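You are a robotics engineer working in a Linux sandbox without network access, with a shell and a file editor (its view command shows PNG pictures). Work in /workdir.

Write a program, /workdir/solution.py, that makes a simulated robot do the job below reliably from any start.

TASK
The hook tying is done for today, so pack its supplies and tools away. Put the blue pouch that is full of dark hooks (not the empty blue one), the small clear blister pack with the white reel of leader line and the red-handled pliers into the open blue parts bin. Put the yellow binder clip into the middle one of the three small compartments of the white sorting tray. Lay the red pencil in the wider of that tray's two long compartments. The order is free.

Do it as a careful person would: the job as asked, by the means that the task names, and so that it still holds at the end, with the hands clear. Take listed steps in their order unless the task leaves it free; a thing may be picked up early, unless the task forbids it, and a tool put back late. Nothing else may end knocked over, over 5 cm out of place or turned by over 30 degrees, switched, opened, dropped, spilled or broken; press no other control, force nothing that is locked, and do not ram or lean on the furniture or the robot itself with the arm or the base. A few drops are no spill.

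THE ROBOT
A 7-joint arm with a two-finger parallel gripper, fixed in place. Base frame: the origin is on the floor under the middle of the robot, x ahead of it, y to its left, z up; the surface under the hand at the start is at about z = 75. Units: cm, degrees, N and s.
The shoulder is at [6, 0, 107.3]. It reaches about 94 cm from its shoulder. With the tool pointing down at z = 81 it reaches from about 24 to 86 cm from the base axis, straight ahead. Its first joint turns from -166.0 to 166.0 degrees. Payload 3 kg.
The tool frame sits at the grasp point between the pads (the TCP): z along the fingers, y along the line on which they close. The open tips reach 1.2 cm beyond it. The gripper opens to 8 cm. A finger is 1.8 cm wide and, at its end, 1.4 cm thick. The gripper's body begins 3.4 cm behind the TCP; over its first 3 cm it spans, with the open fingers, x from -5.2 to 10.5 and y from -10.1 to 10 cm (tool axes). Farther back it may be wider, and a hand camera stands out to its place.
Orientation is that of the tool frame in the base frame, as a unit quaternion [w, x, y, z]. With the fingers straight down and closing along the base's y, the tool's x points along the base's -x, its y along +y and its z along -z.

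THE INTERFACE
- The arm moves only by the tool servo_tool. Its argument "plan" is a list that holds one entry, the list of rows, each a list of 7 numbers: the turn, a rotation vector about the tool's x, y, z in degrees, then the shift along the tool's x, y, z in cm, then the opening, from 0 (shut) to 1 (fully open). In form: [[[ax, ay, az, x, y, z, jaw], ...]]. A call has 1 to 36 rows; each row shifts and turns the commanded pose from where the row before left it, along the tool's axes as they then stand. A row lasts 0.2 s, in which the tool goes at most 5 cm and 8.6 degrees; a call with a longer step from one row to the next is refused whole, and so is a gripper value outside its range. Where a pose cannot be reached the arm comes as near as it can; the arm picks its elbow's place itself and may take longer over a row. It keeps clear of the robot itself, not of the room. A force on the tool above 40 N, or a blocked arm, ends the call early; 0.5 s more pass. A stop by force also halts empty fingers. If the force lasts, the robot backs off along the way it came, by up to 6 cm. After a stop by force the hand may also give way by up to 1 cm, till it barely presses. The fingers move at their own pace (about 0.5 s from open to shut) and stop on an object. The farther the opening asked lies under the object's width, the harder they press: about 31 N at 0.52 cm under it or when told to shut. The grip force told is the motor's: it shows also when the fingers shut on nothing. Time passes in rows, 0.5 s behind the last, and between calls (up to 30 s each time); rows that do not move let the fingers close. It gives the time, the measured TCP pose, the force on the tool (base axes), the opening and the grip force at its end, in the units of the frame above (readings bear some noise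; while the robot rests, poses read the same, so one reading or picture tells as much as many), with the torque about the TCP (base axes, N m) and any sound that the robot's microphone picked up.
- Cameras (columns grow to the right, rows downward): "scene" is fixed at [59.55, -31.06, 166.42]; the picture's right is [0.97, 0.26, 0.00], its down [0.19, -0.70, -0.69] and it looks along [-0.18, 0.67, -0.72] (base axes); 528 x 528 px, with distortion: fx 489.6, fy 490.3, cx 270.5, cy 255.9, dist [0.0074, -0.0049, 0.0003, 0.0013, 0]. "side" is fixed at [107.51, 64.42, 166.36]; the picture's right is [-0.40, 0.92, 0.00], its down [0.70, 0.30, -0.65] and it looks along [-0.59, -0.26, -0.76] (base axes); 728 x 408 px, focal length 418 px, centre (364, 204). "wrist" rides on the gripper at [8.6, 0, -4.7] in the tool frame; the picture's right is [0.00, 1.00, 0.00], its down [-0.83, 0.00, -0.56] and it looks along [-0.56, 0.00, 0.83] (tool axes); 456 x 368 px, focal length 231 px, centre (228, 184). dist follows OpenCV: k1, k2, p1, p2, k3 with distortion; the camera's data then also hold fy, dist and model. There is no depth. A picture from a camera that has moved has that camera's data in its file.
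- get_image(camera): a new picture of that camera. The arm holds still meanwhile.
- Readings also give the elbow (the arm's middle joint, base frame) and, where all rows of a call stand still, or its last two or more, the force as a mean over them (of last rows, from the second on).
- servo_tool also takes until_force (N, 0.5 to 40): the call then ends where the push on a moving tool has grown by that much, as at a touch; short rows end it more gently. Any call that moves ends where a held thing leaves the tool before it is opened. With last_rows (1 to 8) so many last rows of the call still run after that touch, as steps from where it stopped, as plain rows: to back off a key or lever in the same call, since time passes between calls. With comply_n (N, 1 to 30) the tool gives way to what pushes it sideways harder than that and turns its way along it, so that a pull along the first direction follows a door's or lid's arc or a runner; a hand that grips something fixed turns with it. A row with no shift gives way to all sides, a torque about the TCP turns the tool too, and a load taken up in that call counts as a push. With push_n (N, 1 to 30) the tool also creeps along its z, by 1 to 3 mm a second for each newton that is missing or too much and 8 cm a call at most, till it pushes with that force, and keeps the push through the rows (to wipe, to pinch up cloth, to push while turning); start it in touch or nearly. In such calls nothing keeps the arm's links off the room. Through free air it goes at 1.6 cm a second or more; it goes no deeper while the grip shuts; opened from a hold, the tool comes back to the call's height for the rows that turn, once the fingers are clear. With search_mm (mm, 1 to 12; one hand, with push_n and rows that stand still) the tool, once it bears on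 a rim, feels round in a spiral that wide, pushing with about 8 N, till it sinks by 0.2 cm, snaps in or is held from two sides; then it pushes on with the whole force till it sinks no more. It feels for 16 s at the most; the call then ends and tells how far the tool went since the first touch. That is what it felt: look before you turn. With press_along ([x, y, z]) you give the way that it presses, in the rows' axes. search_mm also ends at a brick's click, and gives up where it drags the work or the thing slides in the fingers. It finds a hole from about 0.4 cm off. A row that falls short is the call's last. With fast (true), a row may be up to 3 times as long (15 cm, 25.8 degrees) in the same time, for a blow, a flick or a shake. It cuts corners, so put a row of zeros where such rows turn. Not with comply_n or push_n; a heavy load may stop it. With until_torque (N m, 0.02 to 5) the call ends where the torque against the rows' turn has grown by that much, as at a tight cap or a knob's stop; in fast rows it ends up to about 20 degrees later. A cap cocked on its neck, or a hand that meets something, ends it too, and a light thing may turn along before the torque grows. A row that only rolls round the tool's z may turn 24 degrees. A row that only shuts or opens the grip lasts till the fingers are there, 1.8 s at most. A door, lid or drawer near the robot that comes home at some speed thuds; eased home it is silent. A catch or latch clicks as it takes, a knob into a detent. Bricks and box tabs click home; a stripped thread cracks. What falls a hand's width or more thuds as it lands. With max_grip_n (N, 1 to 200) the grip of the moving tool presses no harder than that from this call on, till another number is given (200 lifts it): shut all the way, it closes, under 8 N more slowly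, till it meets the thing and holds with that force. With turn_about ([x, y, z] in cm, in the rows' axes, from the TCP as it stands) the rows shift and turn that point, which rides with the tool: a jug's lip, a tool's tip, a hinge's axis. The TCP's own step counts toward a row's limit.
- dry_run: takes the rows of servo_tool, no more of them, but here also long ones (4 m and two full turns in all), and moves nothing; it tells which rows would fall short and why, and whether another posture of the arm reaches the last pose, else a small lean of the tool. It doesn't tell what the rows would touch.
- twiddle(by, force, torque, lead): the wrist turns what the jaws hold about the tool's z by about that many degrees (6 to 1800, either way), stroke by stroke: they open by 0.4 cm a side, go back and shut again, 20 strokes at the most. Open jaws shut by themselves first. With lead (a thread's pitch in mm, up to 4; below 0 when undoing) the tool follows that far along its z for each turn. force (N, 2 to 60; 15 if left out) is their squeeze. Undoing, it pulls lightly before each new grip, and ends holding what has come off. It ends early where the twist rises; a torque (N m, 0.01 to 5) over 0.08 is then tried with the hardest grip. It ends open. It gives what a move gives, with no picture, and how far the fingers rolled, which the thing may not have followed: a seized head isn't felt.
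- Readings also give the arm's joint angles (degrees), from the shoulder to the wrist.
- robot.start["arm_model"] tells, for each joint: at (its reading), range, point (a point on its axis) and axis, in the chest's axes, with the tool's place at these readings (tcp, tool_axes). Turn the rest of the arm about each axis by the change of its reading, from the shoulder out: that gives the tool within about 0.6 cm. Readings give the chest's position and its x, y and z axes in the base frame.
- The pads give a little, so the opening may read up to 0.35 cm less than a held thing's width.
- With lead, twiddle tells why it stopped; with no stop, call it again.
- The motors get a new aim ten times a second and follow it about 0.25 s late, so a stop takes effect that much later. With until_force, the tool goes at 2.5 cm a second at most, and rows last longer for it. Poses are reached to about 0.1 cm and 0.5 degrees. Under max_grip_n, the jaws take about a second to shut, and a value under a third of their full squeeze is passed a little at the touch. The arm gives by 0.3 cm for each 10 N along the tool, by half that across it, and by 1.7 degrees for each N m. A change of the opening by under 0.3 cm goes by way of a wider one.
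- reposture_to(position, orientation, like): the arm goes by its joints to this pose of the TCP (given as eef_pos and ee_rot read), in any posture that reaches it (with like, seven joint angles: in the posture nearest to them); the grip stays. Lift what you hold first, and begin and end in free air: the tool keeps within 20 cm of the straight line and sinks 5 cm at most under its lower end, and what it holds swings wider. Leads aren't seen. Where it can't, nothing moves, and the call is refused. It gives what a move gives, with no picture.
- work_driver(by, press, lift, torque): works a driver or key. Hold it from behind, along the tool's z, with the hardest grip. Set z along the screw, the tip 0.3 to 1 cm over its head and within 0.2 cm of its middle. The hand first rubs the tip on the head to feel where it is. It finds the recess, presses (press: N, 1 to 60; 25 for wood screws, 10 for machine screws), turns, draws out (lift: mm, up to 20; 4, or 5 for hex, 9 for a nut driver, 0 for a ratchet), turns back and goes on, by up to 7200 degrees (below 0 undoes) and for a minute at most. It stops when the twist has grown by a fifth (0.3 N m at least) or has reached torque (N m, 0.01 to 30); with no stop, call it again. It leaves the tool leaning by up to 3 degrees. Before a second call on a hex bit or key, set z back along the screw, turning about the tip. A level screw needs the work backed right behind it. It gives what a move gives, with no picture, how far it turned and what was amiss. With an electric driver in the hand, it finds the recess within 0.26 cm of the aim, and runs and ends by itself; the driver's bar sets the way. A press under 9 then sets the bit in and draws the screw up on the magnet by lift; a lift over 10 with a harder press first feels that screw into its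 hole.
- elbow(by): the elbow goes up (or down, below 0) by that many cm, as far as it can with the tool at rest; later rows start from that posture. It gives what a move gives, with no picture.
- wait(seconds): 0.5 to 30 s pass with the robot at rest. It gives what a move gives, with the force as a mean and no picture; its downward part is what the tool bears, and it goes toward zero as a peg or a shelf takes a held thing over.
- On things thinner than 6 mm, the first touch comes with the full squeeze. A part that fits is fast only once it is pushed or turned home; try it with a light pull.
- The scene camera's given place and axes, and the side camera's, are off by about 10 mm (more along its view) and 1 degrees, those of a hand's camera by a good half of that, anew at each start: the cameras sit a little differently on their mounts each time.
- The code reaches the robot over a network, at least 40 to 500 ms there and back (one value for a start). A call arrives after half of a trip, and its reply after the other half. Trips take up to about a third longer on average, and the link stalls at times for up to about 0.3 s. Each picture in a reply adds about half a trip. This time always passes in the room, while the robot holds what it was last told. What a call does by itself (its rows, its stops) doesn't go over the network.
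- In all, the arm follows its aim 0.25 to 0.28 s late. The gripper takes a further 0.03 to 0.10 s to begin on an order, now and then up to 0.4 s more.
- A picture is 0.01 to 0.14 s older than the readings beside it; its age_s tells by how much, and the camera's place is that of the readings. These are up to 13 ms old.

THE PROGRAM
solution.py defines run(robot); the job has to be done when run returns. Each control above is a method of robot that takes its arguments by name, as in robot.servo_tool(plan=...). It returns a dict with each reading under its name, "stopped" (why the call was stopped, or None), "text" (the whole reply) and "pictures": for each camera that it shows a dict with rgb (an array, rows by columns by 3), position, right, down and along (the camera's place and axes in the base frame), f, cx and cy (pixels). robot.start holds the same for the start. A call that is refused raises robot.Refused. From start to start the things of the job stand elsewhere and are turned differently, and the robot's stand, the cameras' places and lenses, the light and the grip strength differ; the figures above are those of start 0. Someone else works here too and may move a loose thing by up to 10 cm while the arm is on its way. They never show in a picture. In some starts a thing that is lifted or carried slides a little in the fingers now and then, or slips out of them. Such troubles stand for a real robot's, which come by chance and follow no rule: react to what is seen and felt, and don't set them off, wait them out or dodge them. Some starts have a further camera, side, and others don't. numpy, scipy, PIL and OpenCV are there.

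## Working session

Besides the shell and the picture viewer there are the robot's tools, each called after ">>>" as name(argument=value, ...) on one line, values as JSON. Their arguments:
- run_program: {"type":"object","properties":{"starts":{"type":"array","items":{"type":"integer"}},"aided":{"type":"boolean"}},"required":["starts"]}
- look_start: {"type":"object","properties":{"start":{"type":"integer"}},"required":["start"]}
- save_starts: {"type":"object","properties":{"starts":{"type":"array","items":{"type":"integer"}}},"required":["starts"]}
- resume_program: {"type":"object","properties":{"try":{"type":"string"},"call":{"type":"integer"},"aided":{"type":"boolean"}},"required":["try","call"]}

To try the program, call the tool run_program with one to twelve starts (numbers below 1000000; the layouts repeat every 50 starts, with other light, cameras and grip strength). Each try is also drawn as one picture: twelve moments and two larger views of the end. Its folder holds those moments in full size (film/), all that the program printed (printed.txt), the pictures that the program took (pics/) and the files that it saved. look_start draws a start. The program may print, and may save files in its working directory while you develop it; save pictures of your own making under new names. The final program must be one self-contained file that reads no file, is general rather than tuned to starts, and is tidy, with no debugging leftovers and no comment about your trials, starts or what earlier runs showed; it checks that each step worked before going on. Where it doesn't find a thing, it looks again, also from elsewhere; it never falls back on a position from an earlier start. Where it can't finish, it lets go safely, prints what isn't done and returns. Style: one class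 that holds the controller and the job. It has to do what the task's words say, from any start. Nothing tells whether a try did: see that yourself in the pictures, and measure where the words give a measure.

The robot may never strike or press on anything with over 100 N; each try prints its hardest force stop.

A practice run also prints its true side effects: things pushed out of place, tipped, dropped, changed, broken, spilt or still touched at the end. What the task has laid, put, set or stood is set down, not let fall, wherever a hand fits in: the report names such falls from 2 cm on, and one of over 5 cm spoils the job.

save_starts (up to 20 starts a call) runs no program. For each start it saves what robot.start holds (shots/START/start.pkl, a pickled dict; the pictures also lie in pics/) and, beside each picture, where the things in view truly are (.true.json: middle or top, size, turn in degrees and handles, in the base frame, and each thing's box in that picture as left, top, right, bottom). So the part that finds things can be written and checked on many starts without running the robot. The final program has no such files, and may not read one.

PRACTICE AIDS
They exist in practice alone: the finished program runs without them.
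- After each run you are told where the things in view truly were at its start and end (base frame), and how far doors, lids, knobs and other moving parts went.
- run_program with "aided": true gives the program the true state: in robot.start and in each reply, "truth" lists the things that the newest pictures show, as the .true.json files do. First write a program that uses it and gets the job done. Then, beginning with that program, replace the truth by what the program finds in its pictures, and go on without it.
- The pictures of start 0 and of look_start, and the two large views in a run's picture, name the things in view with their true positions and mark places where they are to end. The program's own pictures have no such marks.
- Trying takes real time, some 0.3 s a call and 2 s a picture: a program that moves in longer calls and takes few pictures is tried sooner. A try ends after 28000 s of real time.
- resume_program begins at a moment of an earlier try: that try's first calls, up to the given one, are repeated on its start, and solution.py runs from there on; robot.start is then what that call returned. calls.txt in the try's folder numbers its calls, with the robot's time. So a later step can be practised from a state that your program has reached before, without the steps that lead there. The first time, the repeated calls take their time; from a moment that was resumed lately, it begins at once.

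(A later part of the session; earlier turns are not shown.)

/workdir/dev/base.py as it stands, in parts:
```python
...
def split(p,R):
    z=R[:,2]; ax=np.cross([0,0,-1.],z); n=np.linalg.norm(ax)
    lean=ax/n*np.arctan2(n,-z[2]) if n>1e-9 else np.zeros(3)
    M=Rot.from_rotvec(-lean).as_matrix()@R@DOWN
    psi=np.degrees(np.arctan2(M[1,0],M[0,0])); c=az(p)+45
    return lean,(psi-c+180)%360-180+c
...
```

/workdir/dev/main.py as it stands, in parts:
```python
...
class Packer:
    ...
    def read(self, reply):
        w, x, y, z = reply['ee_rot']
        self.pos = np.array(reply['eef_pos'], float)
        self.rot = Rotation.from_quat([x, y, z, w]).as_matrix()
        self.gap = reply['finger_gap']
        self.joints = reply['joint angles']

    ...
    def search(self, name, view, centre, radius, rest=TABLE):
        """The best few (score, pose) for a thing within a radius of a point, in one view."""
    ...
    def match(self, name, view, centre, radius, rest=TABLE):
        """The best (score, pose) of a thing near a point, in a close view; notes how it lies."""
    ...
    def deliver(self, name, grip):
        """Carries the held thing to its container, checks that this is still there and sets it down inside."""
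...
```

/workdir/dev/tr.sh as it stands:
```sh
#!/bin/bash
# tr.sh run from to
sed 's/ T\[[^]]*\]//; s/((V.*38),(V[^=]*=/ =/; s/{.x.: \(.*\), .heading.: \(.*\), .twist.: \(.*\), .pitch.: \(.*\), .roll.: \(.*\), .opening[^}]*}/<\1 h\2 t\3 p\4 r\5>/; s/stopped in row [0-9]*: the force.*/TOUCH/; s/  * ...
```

View /workdir/dev/a.png

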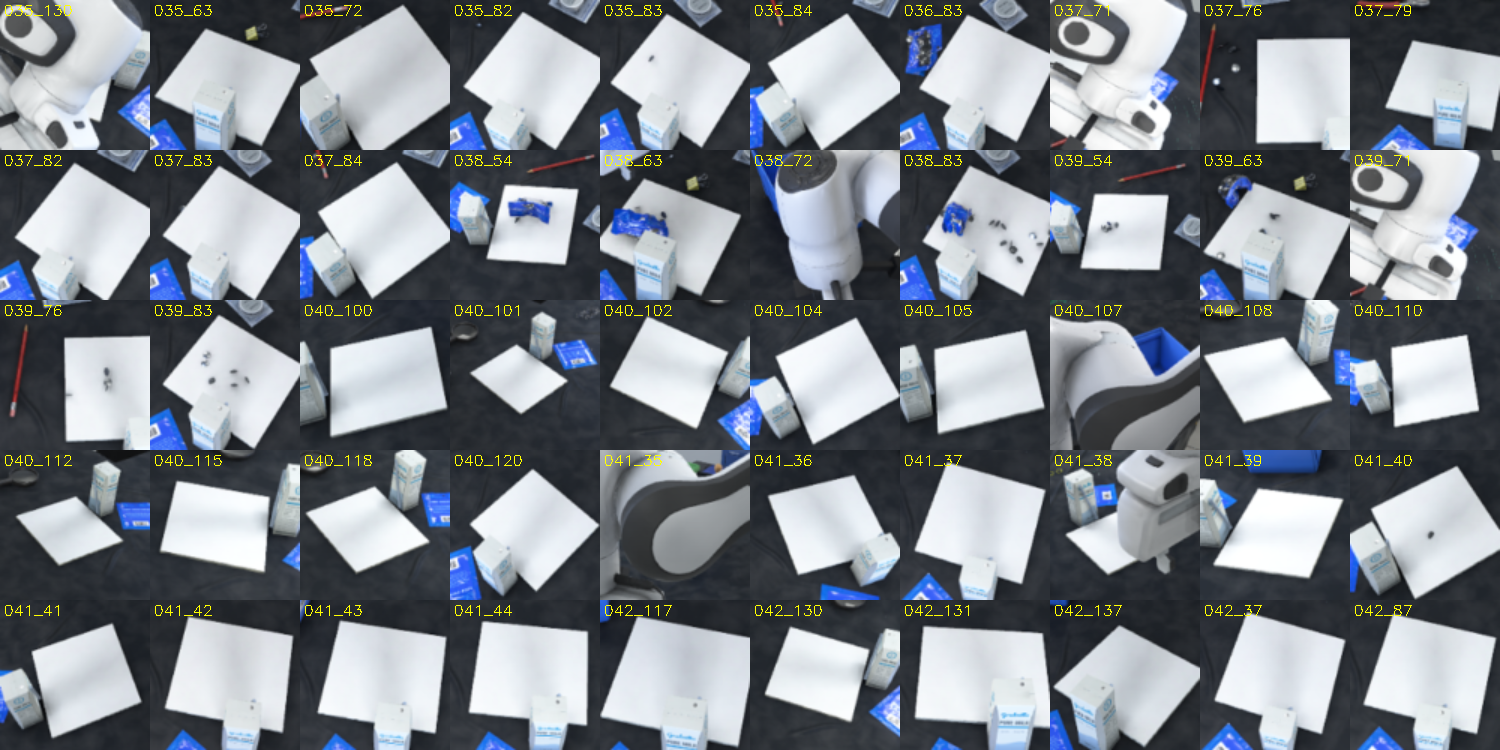

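```bash
cd /workdir && ls runs/041_start40/pics | tr '\n' ' '; echo; sed -n 1,200p runs/041_start40/calls.txt | cut -c1-110 | sed -n 70,105p
```

```text
000_scene.json 000_scene.png 000_side.json 000_side.png 000_wrist.json 000_wrist.png 002_wrist.json 002_wrist.png 005_wrist.json 005_wrist.png 007_wrist.json 007_wrist.png 011_wrist.json 011_wrist.png 012_scene.json 012_scene.png 013_side.json 013_side.png 016_wrist.json 016_wrist.png 019_wrist.json 019_wrist.png 022_wrist.json 022_wrist.png 025_wrist.json 025_wrist.png 028_wrist.json 028_wrist.png 030_wrist.json 030_wrist.png 033_wrist.json 033_wrist.png 035_wrist.json 035_wrist.png 038_wrist.json 038_wrist.png 040_wrist.json 040_wrist.png 043_wrist.json 043_wrist.png 045_wrist.json 045_wrist.png 048_wrist.json 048_wrist.png 050_wrist.json 050_wrist.png 059_wrist.json 059_wrist.png 066_wrist.json 066_wrist.png 068_wrist.json 068_wrist.png 071_wrist.json 071_wrist.png 073_wrist.json 073_wrist.png 082_wrist.json 082_wrist.png 088_wrist.json 088_wrist.png 091_wrist.json 091_wrist.png 093_wrist.json 093_wrist.png 095_wrist.json 095_wrist.png 103_wrist.json 103_wrist.png 105_wrist.json 105_wrist.png 110_wrist.json 110_wrist.png 112_wrist.json 112_wrist.png 115_wrist.json 115_wrist.png 117_wrist.json 117_wrist.png 119_wrist.json 119_wrist.png 129_wrist.json 129_wrist.png 134_wrist.json 134_wrist.png 137_wrist.json 137_wrist.png 139_wrist.json 139_wrist.png 141_wrist.json 141_wrist.png 150_wrist.json 150_wrist.png 157_wrist.json 157_wrist.png 
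70 153.3 s get_image
71 156.6 s servo_tool
72 156.7 s get_image
73 161.1 s servo_tool
74 161.2 s get_image
75 163.4 s servo_tool
76 163.6 s get_image
77 165.8 s servo_tool
78 167.6 s servo_tool
79 172.6 s servo_tool
80 174.2 s servo_tool
81 176.5 s servo_tool
82 176.6 s get_image
83 181.5 s servo_tool
84 181.6 s get_image
85 188.6 s servo_tool
86 190.2 s servo_tool
87 192.8 s servo_tool
88 193.0 s get_image
89 195.5 s servo_tool
90 195.7 s get_image
91 199.7 s servo_tool
92 199.8 s get_image
93 204.0 s servo_tool
94 204.1 s get_image
95 206.2 s servo_tool
96 206.3 s get_image
97 208.3 s servo_tool
98 210.3 s servo_tool
99 211.6 s servo_tool
100 213.0 s servo_tool
101 214.6 s servo_tool
102 216.9 s servo_tool
103 221.8 s servo_tool
104 221.9 s get_image
105 226.1 s servo_tool
```

>>> run_program(starts=[170,178,176,188,174,186,153,156,159,161,163,164], aided=true)

```text
start 170: the program ran to its end; ended at 402 s after 146 calls; force stops 0; side effects: none; picture: runs/043_start170/film.png
truly, at the start (base frame, cm): hook pouch middle [54.0, 63.8, 76.0]; blue bin top [73.7, 11.3, 75.4], turned -115.0 degrees; leader line pack middle [27.9, 57.9, 76.0], turned -46.0 degrees; binder clip middle [23.9, 40.6, 75.4], turned 0.0 degrees; rig tray top [3.8, 78.8, 75.4], turned 132.0 degrees; pliers middle [42.5, 37.8, 75.8], turned -127.0 degrees; pencil middle [82.6, 37.4, 75.4], turned 127.0 degrees; rig tray top [-0.6, 74.8, 75.4], turned 132.0 degrees; clip jaw middle [22.9, 40.6, 75.9], turned to -0.0 degrees (shut 0.0, open 24.0)
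truly, at the end (base frame, cm): hook pouch middle [71.4, 11.7, 80.1]; blue bin top [73.7, 11.3, 75.4], turned -115.0 degrees; leader line pack middle [70.7, 10.9, 77.8], turned 156.0 degrees; binder clip middle [3.9, 78.5, 75.8], turned -139.0 degrees; rig tray top [3.9, 78.7, 75.4], turned 132.0 degrees; pliers middle [72.7, 10.9, 76.2], turned -25.0 degrees; pencil middle [-0.2, 74.6, 75.8], turned 131.0 degrees; rig tray top [-0.6, 74.8, 75.4], turned 132.0 degrees; sorting tray middle [1.0, 76.2, 76.7], turned 132.0 degrees
truly, parts that move: clip jaw turns from 0 (shut) to 24 (open) degrees: -0 at the start, -0 to -0 on the way, -0 at the end
Everything is put away.

start 178: the program ran to its end; ended at 291 s after 141 calls; force stops 0; side effects: none; picture: runs/043_start178/film.png
truly, at the start (base frame, cm): hook pouch middle [83.3, -3.1, 76.0]; blue bin top [63.2, -42.6, 75.4], turned 83.0 degrees; leader line pack middle [65.0, 9.1, 76.0], turned -16.0 degrees; binder clip middle [46.1, -11.1, 75.4], turned 178.0 degrees; rig tray top [55.2, 37.9, 75.4], turned -97.0 degrees; pliers middle [56.3, -17.6, 75.8], turned -171.0 degrees; pencil middle [83.4, -34.1, 75.4], turned 86.0 degrees; rig tray top [61.1, 37.1, 75.4], turned -97.0 degrees; clip jaw middle [47.1, -11.1, 75.9], turned to -0.0 degrees (shut 0.0, open 24.0)
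truly, at the end (base frame, cm): hook pouch middle [66.7, -43.6, 80.0]; leader line pack middle [65.6, -44.1, 77.8], turned -7.0 degrees; rig tray top [55.2, 37.9, 75.4], turned -97.0 degrees; pliers middle [63.6, -41.8, 76.2], turned 174.0 degrees; pencil middle [61.2, 36.4, 75.8], turned 84.0 degrees; rig tray top [61.1, 37.1, 75.4], turned -97.0 degrees; clip jaw middle [55.0, 37.0, 76.3], turned to -0.0 degrees (shut 0.0, open 24.0); sorting tray middle [59.0, 37.4, 76.7], turned -97.0 degrees
truly, parts that move: clip jaw turns from 0 (shut) to 24 (open) degrees: -0 at the start, -0 to -0 on the way, -0 at the end
Trouble: the pliers did not stay in place
Everything is put away.

start 176: the program ran to its end; ended at 299 s after 133 calls; force stops 0; side effects: none; picture: runs/043_start176/film.png
truly, at the start (base frame, cm): hook pouch middle [57.5, 53.2, 76.0]; blue bin top [69.2, 25.0, 75.4], turned -44.0 degrees; leader line pack middle [43.1, 36.1, 76.0], turned 45.0 degrees; binder clip middle [33.4, 35.1, 75.4], turned 125.0 degrees; rig tray top [12.1, 64.7, 75.4], turned 113.0 degrees; pliers middle [34.7, 23.2, 75.8], turned -62.0 degrees; pencil middle [60.9, 38.9, 75.5], turned -151.0 degrees; rig tray top [6.7, 62.4, 75.4], turned 113.0 degrees
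truly, at the end (base frame, cm): hook pouch middle [67.0, 22.7, 79.6]; blue bin top [69.2, 25.0, 75.4], turned -44.0 degrees; leader line pack middle [68.3, 22.3, 77.8], turned 45.0 degrees; binder clip middle [12.3, 64.9, 75.8], turned 112.0 degrees; rig tray top [12.1, 64.7, 75.4], turned 113.0 degrees; pliers middle [68.7, 25.5, 76.2], turned -134.0 degrees; pencil middle [7.1, 62.3, 75.8], turned 113.0 degrees; rig tray top [6.7, 62.4, 75.4], turned 113.0 degrees; sorting tray middle [8.6, 63.2, 76.7], turned 113.0 degrees; clip jaw middle [12.7, 63.9, 76.3], turned to -0.0 degrees (shut 0.0, open 24.0)
truly, parts that move: clip jaw turns from 0 (shut) to 24 (open) degrees: -0 at the start, -0 to -0 on the way, -0 at the end
Everything is put away.

start 188: the program ran to its end; ended at 515 s after 217 calls; force stops 0; side effects: rig tray was pushed out of place; rig hook was pushed out of place; rig tray is still touched; rig tray does not stay where it was left; pencil does not stay where it was left; yellow clip does not stay where it was left; picture: runs/043_start188/film.png
truly, at the start (base frame, cm): hook pouch middle [73.3, 16.9, 76.0]; blue bin top [51.9, -16.9, 75.4], turned -67.0 degrees; leader line pack middle [55.9, 24.1, 76.0], turned -3.0 degrees; rig tray top [44.8, 59.5, 75.4], turned -5.0 degrees; pliers middle [47.3, 11.5, 75.8], turned -88.0 degrees; pencil middle [92.3, -12.1, 75.4], turned 89.0 degrees; rig tray top [45.3, 65.4, 75.4], turned -5.0 degrees
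truly, at the end (base frame, cm): hook pouch middle [49.1, -18.0, 80.2]; blue bin top [51.9, -16.9, 75.4], turned -67.0 degrees; leader line pack middle [49.1, -16.7, 77.8], turned -156.0 degrees; binder clip middle [20.2, 44.5, 104.0], turned 59.0 degrees; rig tray top [21.8, 42.4, 104.3], turned -35.0 degrees; pliers middle [51.6, -17.8, 76.2], turned 24.0 degrees; pencil middle [22.3, 49.0, 103.9], turned 145.0 degrees; rig tray top [25.2, 47.3, 104.4], turned -35.0 degrees; sorting tray middle [23.7, 45.7, 105.7], turned -35.0 degrees; clip jaw middle [19.5, 43.7, 104.6], turned to -0.0 degrees (shut 0.0, open 24.0)
truly, parts that move: clip jaw turns from 0 (shut) to 24 (open) degrees: -0 at the start, -0 to -0 on the way, -0 at the end
Not put away: pencil

start 174: the program ran to its end; ended at 345 s after 154 calls; force stops 0; side effects: none; picture: runs/043_start174/film.png
truly, at the start (base frame, cm): hook pouch middle [57.5, 60.3, 76.0]; leader line pack middle [39.2, 53.6, 76.0], turned -158.0 degrees; binder clip middle [32.3, 40.8, 75.4], turned 157.0 degrees; rig tray top [11.0, 64.7, 75.4], turned -127.0 degrees; pliers middle [48.0, 41.5, 75.8], turned 7.0 degrees; pencil middle [85.6, 33.2, 75.4], turned 131.0 degrees; rig tray top [15.7, 61.1, 75.4], turned -127.0 degrees; clip jaw middle [33.3, 40.4, 75.9], turned to -0.0 degrees (shut 0.0, open 24.0)
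truly, at the end (base frame, cm): hook pouch middle [76.8, 15.0, 80.4]; leader line pack middle [77.5, 13.2, 77.8], turned -146.0 degrees; binder clip middle [10.9, 65.3, 75.8], turned 143.0 degrees; rig tray top [11.0, 65.0, 75.4], turned -128.0 degrees; pliers middle [78.7, 14.6, 76.2], turned 33.0 degrees; pencil middle [16.3, 61.8, 75.8], turned -127.0 degrees; rig tray top [15.7, 61.4, 75.4], turned -128.0 degrees; sorting tray middle [14.0, 62.7, 76.7], turned -128.0 degrees; clip jaw middle [11.8, 64.7, 76.3], turned to -0.0 degrees (shut 0.0, open 24.0)
truly, parts that move: clip jaw turns from 0 (shut) to 24 (open) degrees: -0 at the start, -0 to -0 on the way, -0 at the end
Trouble: the pack did not stay in place
Everything is put away.

start 186: the program ran to its end; ended at 385 s after 146 calls; force stops 0; side effects: none; picture: runs/043_start186/film.png
truly, at the start (base frame, cm): hook pouch middle [54.0, 56.7, 76.0]; blue bin top [66.1, 8.0, 75.4], turned 162.0 degrees; leader line pack middle [28.5, 45.6, 76.0], turned 173.0 degrees; binder clip middle [19.2, 53.4, 75.4], turned -167.0 degrees; rig tray top [5.3, 60.7, 75.4], turned 13.0 degrees; pliers middle [34.0, 31.1, 75.8], turned -107.0 degrees; pencil middle [68.4, 47.1, 75.4], turned -152.0 degrees; rig tray top [4.0, 66.5, 75.4], turned 13.0 degrees
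truly, at the end (base frame, cm): hook pouch middle [68.1, 12.2, 79.1]; blue bin top [66.1, 8.0, 75.4], turned 162.0 degrees; leader line pack middle [65.6, 10.9, 77.8], turned 72.0 degrees; binder clip middle [5.2, 61.0, 75.8], turned 106.0 degrees; rig tray top [5.3, 60.7, 75.4], turned 13.0 degrees; pliers middle [65.6, 8.9, 76.2], turned -109.0 degrees; pencil middle [3.8, 66.6, 75.8], turned -167.0 degrees; rig tray top [4.0, 66.5, 75.4], turned 13.0 degrees; clip jaw middle [5.5, 60.0, 76.3], turned to -0.0 degrees (shut 0.0, open 24.0); sorting tray middle [4.5, 64.4, 76.7], turned 13.0 degrees
truly, parts that move: clip jaw turns from 0 (shut) to 24 (open) degrees: -0 at the start, -0 to -0 on the way, -0 at the end
Trouble: the pencil did not stay in place
Everything is put away.

start 153: the program ran to its end; ended at 300 s after 132 calls; force stops 0; side effects: none; picture: runs/043_start153/film.png
truly, at the start (base frame, cm): hook pouch middle [57.5, 53.2, 76.0]; blue bin top [59.5, 9.9, 75.4], turned -149.0 degrees; leader line pack middle [38.0, 48.0, 76.0], turned 132.0 degrees; binder clip middle [29.3, 39.6, 75.4], turned -80.0 degrees; rig tray top [10.7, 59.6, 75.4], turned -119.0 degrees; pliers middle [46.8, 32.4, 75.8], turned -36.0 degrees; pencil middle [75.7, 37.4, 75.4], turned -165.0 degrees; rig tray top [15.9, 56.8, 75.4], turned -119.0 degrees; clip jaw middle [29.1, 40.6, 75.9], turned to -0.0 degrees (shut 0.0, open 24.0); sorting tray middle [14.0, 57.8, 76.7], turned -119.0 degrees
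truly, at the end (base frame, cm): hook pouch middle [60.3, 11.1, 79.1]; blue bin top [59.5, 9.9, 75.4], turned -149.0 degrees; leader line pack middle [57.1, 11.3, 77.8], turned -58.0 degrees; binder clip middle [10.5, 59.5, 75.8], turned -29.0 degrees; rig tray top [10.7, 59.5, 75.4], turned -119.0 degrees; pliers middle [60.2, 10.1, 76.2], turned 122.0 degrees; pencil middle [15.8, 56.5, 75.8], turned 62.0 degrees; rig tray top [15.9, 56.7, 75.4], turned -119.0 degrees; sorting tray middle [14.0, 57.7, 76.7], turned -119.0 degrees; clip jaw middle [9.6, 60.0, 76.3], turned to -0.0 degrees (shut 0.0, open 24.0)
truly, parts that move: clip jaw turns from 0 (shut) to 24 (open) degrees: -0 at the start, -0 to -0 on the way, -0 at the end
Everything is put away.

start 156: the program ran to its end; ended at 327 s after 152 calls; force stops 0; side effects: none; picture: runs/043_start156/film.png
truly, at the start (base frame, cm): hook pouch middle [50.5, 60.3, 76.0]; blue bin top [60.8, 7.0, 75.4], turned -23.0 degrees; leader line pack middle [29.5, 57.6, 76.0], turned -132.0 degrees; binder clip middle [29.2, 39.5, 75.4], turned -159.0 degrees; rig tray top [7.4, 72.1, 75.4], turned 149.0 degrees; pliers middle [36.8, 28.7, 75.8], turned -1.0 degrees; pencil middle [57.5, 36.2, 75.4], turned -62.0 degrees; rig tray top [4.4, 67.1, 75.4], turned 149.0 degrees; clip jaw middle [30.2, 39.9, 75.9], turned to -0.0 degrees (shut 0.0, open 24.0)
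truly, at the end (base frame, cm): hook pouch middle [60.0, 3.7, 79.3]; blue bin top [60.8, 6.9, 75.4], turned -23.0 degrees; leader line pack middle [58.9, 5.6, 77.9], turned 68.0 degrees; binder clip middle [7.4, 72.3, 75.8], turned 149.0 degrees; rig tray top [7.4, 72.1, 75.4], turned 149.0 degrees; pliers middle [61.1, 5.6, 76.2], turned 68.0 degrees; pencil middle [4.7, 66.8, 75.8], turned 149.0 degrees; rig tray top [4.4, 67.1, 75.4], turned 149.0 degrees; sorting tray middle [5.5, 68.9, 76.7], turned 149.0 degrees; clip jaw middle [8.3, 71.8, 76.3], turned to -0.0 degrees (shut 0.0, open 24.0)
truly, parts that move: clip jaw turns from 0 (shut) to 24 (open) degrees: -0 at the start, -0 to -0 on the way, -0 at the end
Trouble: stopped in row 19: the held thing left the tool; the commanded pose is now the measured one
Everything is put away.

start 159: the program ran to its end; ended at 376 s after 179 calls; force stops 0; side effects: none; picture: runs/043_start159/film.png
truly, at the start (base frame, cm): hook pouch middle [61.1, 56.7, 76.0]; blue bin top [61.8, 11.9, 75.4], turned 33.0 degrees; leader line pack middle [25.5, 45.1, 76.0], turned 155.0 degrees; binder clip middle [50.2, 43.1, 75.4], turned -140.0 degrees; rig tray top [7.7, 57.2, 75.4], turned -47.0 degrees; pliers middle [41.9, 29.0, 75.8], turned 69.0 degrees; pencil middle [65.9, 39.3, 75.4], turned -136.0 degrees; rig tray top [12.0, 61.3, 75.4], turned -47.0 degrees; clip jaw middle [51.0, 43.8, 75.9], turned to -0.0 degrees (shut 0.0, open 24.0)
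truly, at the end (base frame, cm): hook pouch middle [63.0, 9.9, 80.1]; blue bin top [61.8, 11.9, 75.4], turned 33.0 degrees; leader line pack middle [61.9, 9.1, 77.8], turned -58.0 degrees; binder clip middle [7.8, 57.5, 75.8], turned 133.0 degrees; rig tray top [7.8, 57.4, 75.4], turned -47.0 degrees; pliers middle [62.7, 11.8, 76.2], turned 123.0 degrees; pencil middle [11.5, 62.1, 75.8], turned -47.0 degrees; rig tray top [12.2, 61.4, 75.4], turned -47.0 degrees; clip jaw middle [8.5, 56.7, 76.3], turned to -0.0 degrees (shut 0.0, open 24.0); sorting tray middle [10.6, 60.0, 76.7], turned -47.0 degrees
truly, parts that move: clip jaw turns from 0 (shut) to 24 (open) degrees: -0 at the start, -0 to -0 on the way, -0 at the end
Trouble: the pencil did not stay in place
Trouble: stopped in row 8: the held thing left the tool; the commanded pose is now the measured one
Trouble: stopped in row 8: the held thing left the tool; the commanded pose is now the measured one
Everything is put away.

start 161: the program ran to its end; ended at 544 s after 216 calls; force stops 0; side effects: none; picture: runs/043_start161/film.png
truly, at the start (base frame, cm): hook pouch middle [50.5, 60.3, 76.0]; blue bin top [72.1, 19.8, 75.4], turned 122.0 degrees; leader line pack middle [24.7, 50.4, 76.0], turned -62.0 degrees; binder clip middle [35.6, 49.3, 75.4], turned 14.0 degrees; rig tray top [10.1, 64.8, 75.4], turned 106.0 degrees; pliers middle [30.0, 36.3, 75.8], turned -170.0 degrees; pencil middle [58.3, 46.2, 75.4], turned 51.0 degrees; rig tray top [4.4, 63.1, 75.4], turned 106.0 degrees
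truly, at the end (base frame, cm): hook pouch middle [74.7, 21.9, 79.6]; blue bin top [72.1, 19.8, 75.4], turned 122.0 degrees; leader line pack middle [74.9, 20.2, 77.9], turned -148.0 degrees; binder clip middle [10.1, 65.0, 75.8], turned -164.0 degrees; rig tray top [10.0, 64.7, 75.4], turned 106.0 degrees; pliers middle [72.9, 19.3, 76.2], turned 30.0 degrees; pencil middle [5.0, 61.1, 75.8], turned -74.0 degrees; rig tray top [4.4, 63.1, 75.4], turned 106.0 degrees; sorting tray middle [6.4, 63.7, 76.7], turned 106.0 degrees; clip jaw middle [11.0, 65.3, 76.3], turned to -0.0 degrees (shut 0.0, open 24.0)
truly, parts that move: clip jaw turns from 0 (shut) to 24 (open) degrees: -0 at the start, -0 to -0 on the way, -0 at the end
Trouble: the pliers did not stay in place
Trouble: stopped in row 8: the held thing left the tool; the commanded pose is now the measured one
Trouble: stopped in row 5: the held thing left the tool; the commanded pose is now the measured one
Trouble: stopped in row 15: the held thing left the tool; the commanded pose is now the measured one
Trouble: no proper hold on the pencil
Everything is put away.

start 163: the program ran to its end; ended at 301 s after 137 calls; force stops 0; side effects: none; picture: runs/043_start163/film.png
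truly, at the start (base frame, cm): hook pouch middle [57.5, 53.2, 76.0]; blue bin top [75.9, 9.6, 75.4], turned -68.0 degrees; leader line pack middle [29.5, 44.7, 76.0], turned -147.0 degrees; binder clip middle [44.7, 46.1, 75.4], turned 159.0 degrees; rig tray top [11.1, 61.3, 75.4], turned -147.0 degrees; pliers middle [33.0, 27.4, 75.8], turned -30.0 degrees; pencil middle [77.3, 46.4, 75.4], turned 79.0 degrees; rig tray top [14.3, 56.3, 75.4], turned -147.0 degrees; sorting tray middle [13.1, 58.1, 76.7], turned -147.0 degrees
truly, at the end (base frame, cm): hook pouch middle [72.5, 10.2, 78.8]; blue bin top [75.9, 9.6, 75.4], turned -68.0 degrees; leader line pack middle [74.0, 7.3, 77.8], turned -157.0 degrees; rig tray top [11.1, 61.3, 75.4], turned -147.0 degrees; pliers middle [75.1, 8.6, 76.2], turned 22.0 degrees; pencil middle [14.6, 56.9, 75.8], turned -148.0 degrees; rig tray top [14.3, 56.3, 75.4], turned -147.0 degrees; sorting tray middle [13.1, 58.1, 76.7], turned -147.0 degrees; clip jaw middle [11.6, 60.5, 76.3], turned to -0.0 degrees (shut 0.0, open 24.0)
truly, parts that move: clip jaw turns from 0 (shut) to 24 (open) degrees: -0 at the start, -0 to -0 on the way, -0 at the end
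Everything is put away.

start 164: the program ran to its end; ended at 333 s after 152 calls; force stops 0; side effects: none; picture: runs/043_start164/film.png
truly, at the start (base frame, cm): hook pouch middle [54.0, 63.8, 76.0]; blue bin top [70.1, 17.5, 75.4], turned -51.0 degrees; leader line pack middle [35.1, 59.5, 76.0], turned 39.0 degrees; binder clip middle [31.6, 36.8, 75.4], turned 100.0 degrees; rig tray top [7.0, 67.1, 75.4], turned -136.0 degrees; pliers middle [42.4, 27.6, 75.8], turned -48.0 degrees; pencil middle [58.1, 32.6, 75.4], turned -4.0 degrees; rig tray top [11.1, 62.8, 75.4], turned -136.0 degrees; clip jaw middle [31.8, 35.8, 75.9], turned to -0.0 degrees (shut 0.0, open 24.0)
truly, at the end (base frame, cm): hook pouch middle [68.7, 16.6, 80.1]; blue bin top [70.1, 17.5, 75.4], turned -51.0 degrees; leader line pack middle [69.1, 15.1, 77.8], turned 39.0 degrees; binder clip middle [7.0, 67.1, 75.8], turned 134.0 degrees; rig tray top [7.0, 67.1, 75.4], turned -136.0 degrees; pliers middle [70.3, 16.6, 76.2], turned 38.0 degrees; pencil middle [12.2, 63.5, 75.8], turned -135.0 degrees; rig tray top [11.1, 62.8, 75.4], turned -136.0 degrees; sorting tray middle [9.6, 64.3, 76.7], turned -136.0 degrees; clip jaw middle [7.8, 66.4, 76.3], turned to -0.0 degrees (shut 0.0, open 24.0)
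truly, parts that move: clip jaw turns from 0 (shut) to 24 (open) degrees: -0 at the start, -0 to -0 on the way, -0 at the end
Trouble: stopped in row 21: the held thing left the tool; the commanded pose is now the measured one
Everything is put away.
```

```bash
cd /workdir && n=$(grep -n '> find(pencil' runs/043_start188/trace.txt | head -1 | cut -d: -f1); W=170 dev/tr.sh 043_start188 $n | grep -v choose_place | head -190
```

```text
> find(pencil)
 #126 t276 p[89.95, -7.27, 92.37] g7.93 F[-0.6, 0.0, -0.1] q[1, 57, -4, 58, -32, 47, -107] 
 match(pencil,V43,[ 92.54 -11.09 75. 88. ],14) = (0.99,[ 92.26 -11.75 75. 89.14])
find = True
> choose_grip(pencil)
> push_free(pencil)
 choose_push(pencil) = ([ 89.69 -15.55 76.66],R,8.00,[-5. 0.07 0. ])
 #128 t298 p[89.71, -15.41, 85.83] g7.93 F[-0.3, 0.5, 0.7] q[0, 65, -10, 56, -36, 40, -99] 
 #130 t300 p[89.69, -15.25, 79.95] g7.93 F[-0.1, -0.3, -0.4] q[-1, 72, -10, 50, -36, 39, -97] 
 #131 t304 p[89.67, -15.41, 76.79] g7.93 F[-1.2, 0.3, 0.4] q[-1, 78, -11, 44, -36, 40, -97] 
 #132 t305 p[89.68, -15.4, 76.81] g6.94 F[-0.4, -0.2, -0.1] q[-1, 78, -11, 44, -36, 40, -97] 
 #133 t306 p[89.68, -15.4, 76.81] g5.93 F[-0.4, -0.4, 0.0] q[-1, 78, -11, 44, -36, 40, -97] 
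 #134 t307 p[89.67, -15.4, 76.8] g4.98 F[0.0, 0.1, -0.4] q[-1, 78, -11, 44, -36, 40, -97] 
 #135 t308 p[89.67, -15.4, 76.8] g3.93 F[-0.1, 0.4, 0.5] q[-1, 78, -11, 44, -36, 40, -97] 
 #136 t309 p[89.67, -15.4, 76.8] g2.96 F[0.6, 0.5, 0.1] q[-1, 78, -11, 44, -36, 40, -97] 
 #137 t310 p[89.67, -15.4, 76.8] g1.94 F[-1.1, -0.3, -0.3] q[-1, 78, -11, 44, -36, 40, -97] 
 #138 t312 p[87.7, -15.35, 76.65] g1.94 F[0.8, -0.2, -0.7] q[0, 71, -12, 57, -38, 34, -92] 
 #139 t314 p[87.66, -15.36, 78.63] g1.94 F[0.3, 0.7, -0.7] q[0, 68, -12, 60, -39, 34, -92] 
> recover(pencil)
 #140 t316 p[87.54, -15.4, 84.56] g1.94 F[0.3, 0.0, -0.3] q[0, 60, -11, 65, -38, 36, -95] 
> find(tray)
 #141 t321 p[41.42, 65.96, 95.23] g7.99 F[0.1, 0.9, -0.3] q[66, 54, 5, 53, -36, 86, -62] 
 match(tray,V45,[ 44.89 63.26 74.95 355.21],14) = (1.00,[ 44.91 63.28 75. 355.31])
find = True
> find(pencil)
 #143 t328 p[86.72, -8.18, 92.09] g7.99 F[-0.3, 0.0, 0.6] q[2, 48, -8, 76, -32, 36, -108] 
 match(pencil,V46,[ 89.76 -11.71 75. 89.14],14) = (0.63,[ 88.78 -11.42 75. 75.38])
find = True
> choose_grip(pencil)
> push_free(pencil)
 choose_push(pencil) = ([ 89.06 -16.97 76.64],R,0.00,[-4.84 1.26 0. ])
 #145 t362 p[89.04, -16.63, 85.52] g0.00 F[-0.1, 0.4, 0.4] q[-14, 63, 2, 57, 17, 39, -45] 
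 #147 t364 p[89.05, -16.73, 79.79] g0.00 F[-0.1, -0.8, 0.7] q[-14, 70, 3, 52, 17, 37, -46] 
 #148 t368 p[88.9, -16.78, 76.51] g0.00 F[0.2, 0.6, 1.3] q[-14, 75, 3, 48, 17, 36, -46] 
 #149 t373 p[84.02, -15.5, 76.53] g0.00 F[0.2, 0.8, 0.1] q[-16, 61, 6, 74, 20, 24, -51] 
 #150 t374 p[84.07, -15.59, 78.51] g0.00 F[-0.1, 1.0, 0.9] q[-16, 59, 6, 76, 19, 25, -51] 
> recover(pencil)
 #151 t376 p[84.07, -15.6, 78.51] g1.22 F[0.3, 0.0, 0.7] q[-16, 59, 6, 76, 19, 25, -51] 
 #152 t378 p[84.18, -15.65, 84.42] g1.22 F[-0.3, -0.3, -0.2] q[-16, 52, 5, 79, 19, 28, -49] 
> find(tray)
 #153 t383 p[48.75, 61.4, 94.98] g8.02 F[0.6, -0.7, -0.4] q[41, 57, 10, 50, 22, 86, 64] 
 match(tray,V48,[ 44.91 63.28 75. 355.31],14) = (1.00,[ 44.85 63.31 75.01 355.28])
find = True
> find(pencil)
 #155 t388 p[84.56, -14.57, 92.44] g8.02 F[-0.2, 0.1, 0.1] q[-12, 60, -11, 50, 46, 74, 77] 
 match(pencil,V49,[ 86.36 -10.79 75. 75.38],14) = (1.15,[ 89.95 -12.31 75. 10.77])
find = True
> choose_grip(pencil)
choose_grip = <-6 h0 t0 p-10 r0>
> pick(pencil,<-6 h0 t0 p-10 r0>)
 #157 t397 p[84.34, -13.65, 85.44] g2.58 F[-0.6, -0.7, -0.4] q[-3, 56, -11, 66, 16, 48, -29] 
 #159 t399 p[83.86, -13.47, 79.8] g2.58 F[0.0, -0.2, 0.6] q[-3, 61, -10, 67, 17, 43, -30] 
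 #161 t401 p[83.88, -13.44, 77.45] g2.58 F[-0.2, -0.2, 1.2] q[-3, 63, -9, 65, 17, 42, -30] 
 #162 t403 p[83.82, -13.57, 76.46] g2.58 F[-0.2, 0.4, -0.3] q[-4, 65, -9, 64, 17, 42, -30] 
 #163 t404 p[83.82, -13.57, 76.46] g0.69 F[1.2, -0.8, 0.4] q[-4, 65, -9, 64, 17, 42, -30] 
 #164 t406 p[83.93, -13.45, 78.53] g0.69 F[-0.3, 0.3, 1.1] q[-3, 62, -9, 65, 17, 43, -29] 
 #165 t408 p[83.84, -13.49, 84.4] g0.69 F[-0.5, 0.3, 0.1] q[-2, 56, -11, 69, 17, 47, -30] 
> deliver(pencil,<-6 h0 t0 p-10 r0>)
 #166 t416 p[51.05, 64.83, 94.53] g0.69 F[-0.2, 0.2, 0.3] q[45, 59, 20, 46, -17, 76, -114] 
 rim_in_view(tray) = 1.00
 #168 t423 p[51.02, 64.94, 79.22] g0.69 F[-0.2, -0.8, 0.7] q[46, 71, 18, 46, -19, 64, -113] 
 #169 t429 p[51.0, 64.95, 79.2] g1.22 F[0.7, -1.0, 0.1] q[46, 71, 18, 46, -19, 64, -113] 
 #170 t432 p[50.97, 65.09, 94.41] g1.22 F[-0.4, 0.6, -1.7] q[45, 59, 20, 46, -17, 76, -114] 
> lies_in_place(pencil)
 #171 t435 p[40.56, 65.84, 91.91] g1.32 F[-0.1, -0.9, -2.8] q[63, 40, 6, 85, -47, 53, -78] 
 match(tray,V53,[ 44.85 63.31 75.01 355.28],12) = (0.00,[39.06 53.78 75. -4.54])
 #173 t438 p[43.31, 66.71, 92.2] g1.32 F[-0.8, -0.3, -2.8] q[63, 54, 6, 57, -32, 76, -67] 
 match(tray,V54,[ 44.85 63.31 75.01 355.28],12) = (0.30,[49.04 70.46 75. 46.12])
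 #175 t440 p[41.42, 67.9, 92.44] g1.32 F[0.4, -0.9, -1.2] q[68, 59, 3, 49, -35, 83, -66] 
 match(tray,V55,[ 44.85 63.31 75.01 355.28],12) = (0.00,[ 39.4 57.95 75. 235.51])
lies_in_place = False
> find(pencil)
 #177 t443 p[41.43, 67.99, 92.49] g1.32 F[-0.1, 0.9, -1.6] q[68, 59, 3, 48, -35, 83, -66] 
 match(pencil,V56,[45.02 65.38 75. 0. ],14) = (0.00,[47.77 53.88 75. 56. ])
 #179 t447 p[45.33, 63.0, 95.9] g1.33 F[-0.3, 0.7, -0.6] q[57, 56, 6, 45, -13, 91, -31] 
 match(pencil,V57,[45.02 65.38 75. 0. ],14) = (0.00,[44.02 79.13 75. 96. ])
 > sweep()
 #181 t451 p[16.96, 59.17, 114.91] g1.42 F[-0.2, -1.6, -1.1] q[72, 16, 17, 86, -28, 93, -56] 
 #183 t454 p[43.4, 46.92, 114.6] g1.42 F[-0.9, 1.0, -2.8] q[54, 15, 6, 87, -25, 91, -58] 
 #185 t458 p[61.13, 24.0, 114.58] g1.42 F[0.6, -0.4, -2.2] q[40, 15, -9, 87, -22, 90, -60] 
 #187 t461 p[66.28, -4.56, 114.73] g1.42 F[0.0, 1.0, -1.0] q[21, 17, -21, 86, -19, 90, -62] 
 sweep = ((V58,[17.11 58.96 75. ],38),(V59,[43.49 46.85 75. ],38),(V60,[61.09 23.76 75. ],38),(V61,[65.8 -4.89 75. ],38),(V62,[55.54 30.16 75. ],62),(V63,[55.54 30.16 75.
find = False
> lies_in_place(pencil)
 #191 t470 p[41.4, 67.76, 92.32] g1.42 F[-0.3, -0.3, -1.5] q[67, 59, 5, 50, -37, 83, -65] 
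 match(tray,V64,[ 44.85 63.31 75.01 355.28],12) = (0.00,[44.34 60.64 75. 73.89])
 #193 t473 p[43.4, 66.42, 92.79] g1.42 F[-0.4, -0.5, -1.3] q[61, 53, 8, 58, -33, 76, -67] 
 match(tray,V65,[ 44.85 63.31 75.01 355.28],12) = (0.42,[48.36 70.64 75. 55.76])
 #195 t475 p[41.45, 67.71, 92.3] g1.42 F[-0.5, 0.2, -1.3] q[67, 58, 5, 51, -37, 82, -65] 
 match(tray,V66,[ 44.85 63.31 75.01 355.28],12) = (0.00,[45.23 60.7 75. 74.68])
lies_in_place = False
> find(pencil)
 #197 t478 p[41.5, 67.72, 92.32] g1.42 F[0.5, -1.6, -0.9] q[67, 58, 5, 50, -37, 82, -65] 
 match(pencil,V67,[45.02 65.38 75. 0. ],14) = (0.00,[54.52 63.13 75. 56. ])
 #199 t481 p[45.41, 62.83, 95.75] g1.42 F[-0.5, -0.6, -1.1] q[56, 56, 8, 47, -15, 90, -31] 
 match(pencil,V68,[45.02 65.38 75. 0. ],14) = (0.00,[44.02 78.38 75. 96. ])
 > sweep()
 #201 t488 p[16.87, 58.9, 114.68] g1.42 F[-0.4, 0.7, -2.9] q[68, 15, 22, 87, -29, 93, -55] 
 #203 t491 p[43.59, 46.83, 114.48] g1.42 F[0.1, 0.9, -1.7] q[53, 15, 6, 87, -26, 91, -58] 
 #205 t494 p[61.29, 23.99, 114.63] g1.42 F[0.6, -0.9, -3.0] q[36, 15, -5, 87, -23, 91, -59] 
 #207 t498 p[66.23, -4.9, 114.67] g1.42 F[-0.1, -0.6, -1.2] q[18, 16, -16, 87, -20, 90, -61] 
 sweep = ((V69,[17.11 58.96 75. ],38),(V70,[43.49 46.85 75. ],38),(V71,[61.09 23.76 75. ],38),(V72,[65.8 -4.89 75. ],38),(V73,[55.54 30.16 75. ],62),(V74,[55.54 30.16 75.
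find = False
> lies_in_place(pencil)
 #211 t506 p[40.99, 68.21, 92.66] g1.42 F[-0.3, 0.3, -2.6] q[67, 59, 7, 49, -39, 83, -65] 
 match(tray,V75,[ 44.85 63.31 75.01 355.28],12) = (0.00,[ 42.46 62.74 75. 235.69])
 #213 t509 p[43.42, 66.5, 92.71] g1.42 F[0.3, -0.1, -2.5] q[60, 54, 10, 58, -34, 77, -67] 
 match(tray,V76,[ 44.85 63.31 75.01 355.28],12) = (0.00,[45.96 61.53 75. 79.32])
 #215 t511 p[41.37, 67.91, 92.25] g1.42 F[-1.2, 0.2, -2.1] q[67, 59, 7, 49, -39, 83, -65] 
 match(tray,V77,[ 44.85 63.31 75.01 355.28],12) = (0.00,[ 47. 61.52 75. 263.71])
lies_in_place = False
#217 t515 p[29.22, 44.37, 109.88] g1.42 F[0.8, 0.6, -0.3] q[45, -9, 16, 124, 3, 64, -85] 
mount [ 0.3 -0.24 0.45 -0.13 0.11 0.46] cpu 131
```

View /workdir/runs/043_start188/film.png

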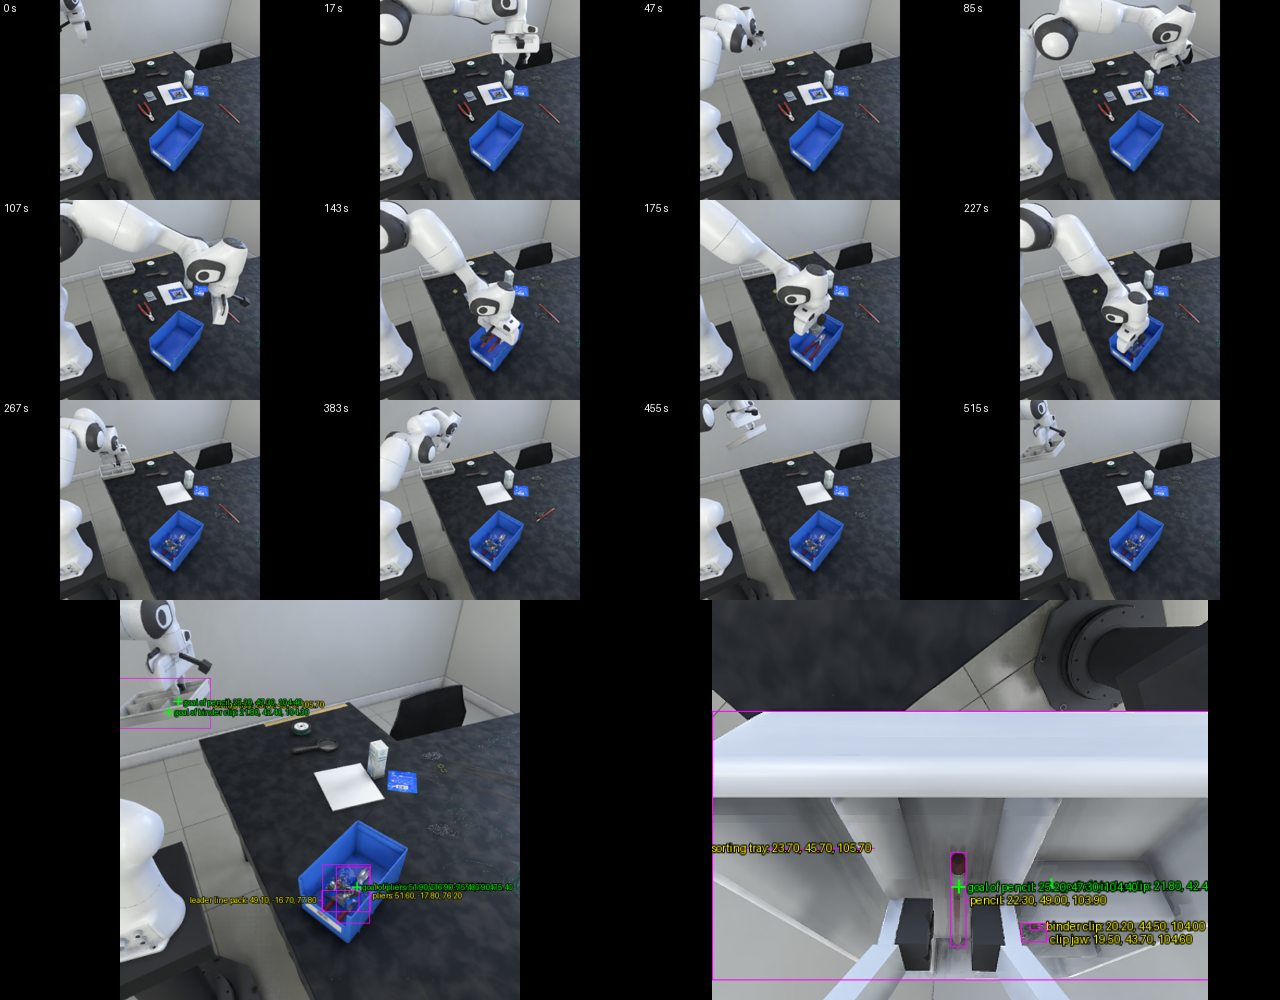

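```bash
cd /workdir && grep -n 'choose_place(pencil' runs/043_start188/trace.txt | tail -1 | cut -c1-260; cat > dev/rel.py <<'EOF'
import re,glob,sys,numpy as np
rows=[]
for d in sorted(sum([glob.glob('/workdir/runs/'+a) for a in sys.argv[2:]],[])):
    try: L=open(d+'/trace.txt').read().split('\n')
    except: continue
    name=sys.argv[1]
    for i,l in enumerate(L):
        if '> deliver('+name in l:
            blk=[]
            for m in L[i+1:]:
                if re.match(r'\s*> ',m): break
                blk.append(m)
            pl=[m for m in blk if 'choose_place' in m]
            if not pl: continue
            z=float(re.search(r'= \(\[([^\]]*)\]',pl[0]).group(1).split()[2])
            g=re.search(r"'x': (\S+), 'heading': (\S+), 'twist': (\S+), 'pitch': (\S+), 'roll': (\S+),",l).groups()
            cs=[re.search(r'#\d+ t(\d+) p\[([^\]]*)\] g(\S+) F\[([^\]]*)\].*q\[[^\]]*\] (.*)',m) for m in blk if re.match(r'\s*#',m)]
            cs=[(int(c.group(1)),float(c.group(2).split(',')[2]),float(c.group(3)),c.group(5)[:22].strip()) for c in cs if c]
            low=[c for c in cs if c[1]<z+1.5]
            if low: print(d.split('/')[-1].replace('start',''),g[3:],'plan %.2f'%z,' '.join('z%.2f/g%.2f%s'%(c[1],c[2],'!'+c[3] if c[3] else '') for c in low))
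EOF
python dev/rel.py pencil "03[0-4]*" "040*" "042*" "043*"
```

```text
223:  choose_place(pencil,{'x': -6, 'heading': 0, 'twist': 0, 'pitch': -10, 'roll': 0, 'opening': 2.6, 'blocked': np.False_}) = ([50.91 64.89 79.61],R)
030_20 ('10', '0') plan 80.16 z80.23/g0.62 z80.24/g1.81
030_24 ('0', '0') plan 79.80 z80.11/g0.62 z80.12/g1.82
030_67 ('0', '0') plan 79.80 z79.91/g0.61 z79.91/g1.82
030_70 ('10', '0') plan 79.96 z80.19/g0.53 z80.19/g1.77
030_74 ('20', '0') plan 79.74 z79.75/g0.61 z79.73/g1.78
030_80 ('35', '0') plan 79.86 z79.94/g0.53 z79.96/g1.72
031_51 ('0', '0') plan 79.80 z79.73/g0.65 z79.74/g1.86
031_52 ('0', '0') plan 79.80 z79.85/g0.64 z79.86/g1.81
031_54 ('0', '0') plan 79.77 z79.85/g0.62 z79.84/g1.84
031_55 ('28', '0') plan 80.16 z80.12/g0.56 z80.11/g1.74
031_56 ('0', '0') plan 79.80 z79.72/g0.59 z79.74/g1.79
031_57 ('0', '0') plan 79.78 z79.81/g0.66 z79.75/g1.86
031_59 ('0', '0') plan 79.76 z79.78/g0.67 z79.79/g1.86
031_60 ('0', '0') plan 79.80 z79.56/g0.62!stopped in row 12: the z79.79/g0.62 z79.78/g1.81
032_61 ('0', '0') plan 79.80 z79.78/g0.67 z79.71/g1.85
032_62 ('0', '0') plan 79.80 z79.77/g0.65 z79.77/g1.83
032_63 ('-10', '0') plan 79.75 z79.67/g0.56 z79.69/g1.75
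032_64 ('0', '0') plan 79.77 z79.71/g0.62 z79.72/g1.79
032_65 ('0', '0') plan 79.48 z79.43/g0.58 z79.57/g1.78
032_66 ('0', '0') plan 79.67 z79.62/g0.64 z79.63/g1.85
032_68 ('0', '0') plan 79.80 z79.88/g0.65 z79.78/g1.80
032_69 ('0', '0') plan 79.70 z79.64/g0.59 z79.60/g1.80
033_130 ('35', '0') plan 79.86 z79.96/g0.56 z79.97/g1.73
033_63 ('-10', '0') plan 79.53 z79.51/g0.52 z79.52/g1.71
033_71 ('-10', '0') plan 79.91 z79.94/g0.63 z79.92/g1.81
033_72 ('0', '0') plan 79.75 z79.94/g0.56 z79.85/g1.76
033_73 ('10', '0') plan 79.64 z79.53/g0.55 z79.52/g1.73
033_75 ('0', '0') plan 79.80 z79.80/g0.67 z79.81/g1.85
033_76 ('10', '0') plan 79.55 z79.46/g0.60 z79.46/g1.81
033_77 ('0', '0') plan 79.80 z79.81/g0.57 z79.69/g1.76
033_79 ('0', '0') plan 79.73 z79.92/g0.67 z79.93/g1.88
033_82 ('0', '0') plan 79.78 z79.56/g0.61 z79.56/g1.77
033_83 ('0', '0') plan 79.77 z79.90/g0.58 z79.92/g1.81
033_84 ('0', '0') plan 79.80 z79.81/g0.59 z79.83/g1.83
040_100 ('35', '0') plan 79.86 z79.83/g0.56 z79.84/g1.75
040_101 ('0', '0') plan 79.78 z79.95/g0.61 z79.95/g1.84
040_102 ('0', '0') plan 79.70 z79.46/g0.67 z79.58/g1.34!stopped in row 1: the z79.59/g1.86 z79.59/g1.84
040_104 ('0', '0') plan 79.96 z80.09/g0.62 z80.09/g1.80
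040_105 ('28', '0') plan 80.16 z80.22/g0.52 z80.23/g1.75
040_107 ('0', '0') plan 79.86 z79.53/g0.65 z79.57/g1.84
040_108 ('0', '0') plan 79.80 z79.69/g0.60 z79.69/g1.80
040_110 ('0', '0') plan 79.82 z79.78/g0.62 z79.79/g1.82
040_112 ('28', '0') plan 79.87 z79.89/g0.54 z79.90/g1.76
040_115 ('0', '0') plan 79.78 z80.05/g0.60 z80.06/g1.83
040_118 ('0', '0') plan 79.73 z79.82/g0.64 z79.83/g1.82
040_120 ('0', '0') plan 79.84 z80.02/g0.59 z80.03/g1.78
042_117 ('20', '0') plan 79.88 z79.99/g0.54 z80.00/g1.70
042_130 ('35', '0') plan 79.86 z79.90/g0.50 z79.91/g1.73
042_131 ('0', '0') plan 79.72 z79.79/g0.73 z79.78/g1.92
042_137 ('20', '0') plan 79.74 z79.85/g0.66 z79.86/g1.86
042_37 ('20', '0') plan 79.74 z79.83/g0.65 z79.82/g1.81
042_87 ('20', '0') plan 79.74 z79.73/g0.63 z79.74/g1.81
043_153 ('0', '0') plan 79.75 z79.81/g0.59 z79.82/g1.78
043_156 ('0', '0') plan 79.80 z79.77/g0.60 z79.77/g1.77
043_159 ('-10', '0') plan 79.90 z80.12/g0.63 z80.13/g1.81
043_161 ('0', '0') plan 79.72 z79.56/g0.66 z79.59/g1.82
043_163 ('-10', '0') plan 79.55 z79.64/g0.65 z79.64/g1.85
043_164 ('0', '0') plan 79.91 z79.88/g0.54 z79.91/g1.71
043_170 ('10', '0') plan 79.96 z80.14/g0.60 z80.15/g1.85
043_174 ('-10', '0') plan 79.61 z79.45/g0.65 z79.50/g1.83
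043_176 ('10', '0') plan 79.60 z79.67/g0.71 z79.66/g1.90
043_178 ('28', '0') plan 79.70 z79.55/g0.64 z79.65/g1.80
043_186 ('0', '0') plan 79.77 z79.83/g0.56 z79.84/g1.74
043_188 ('-10', '0') plan 79.61 z79.22/g0.69 z79.20/g1.22
```

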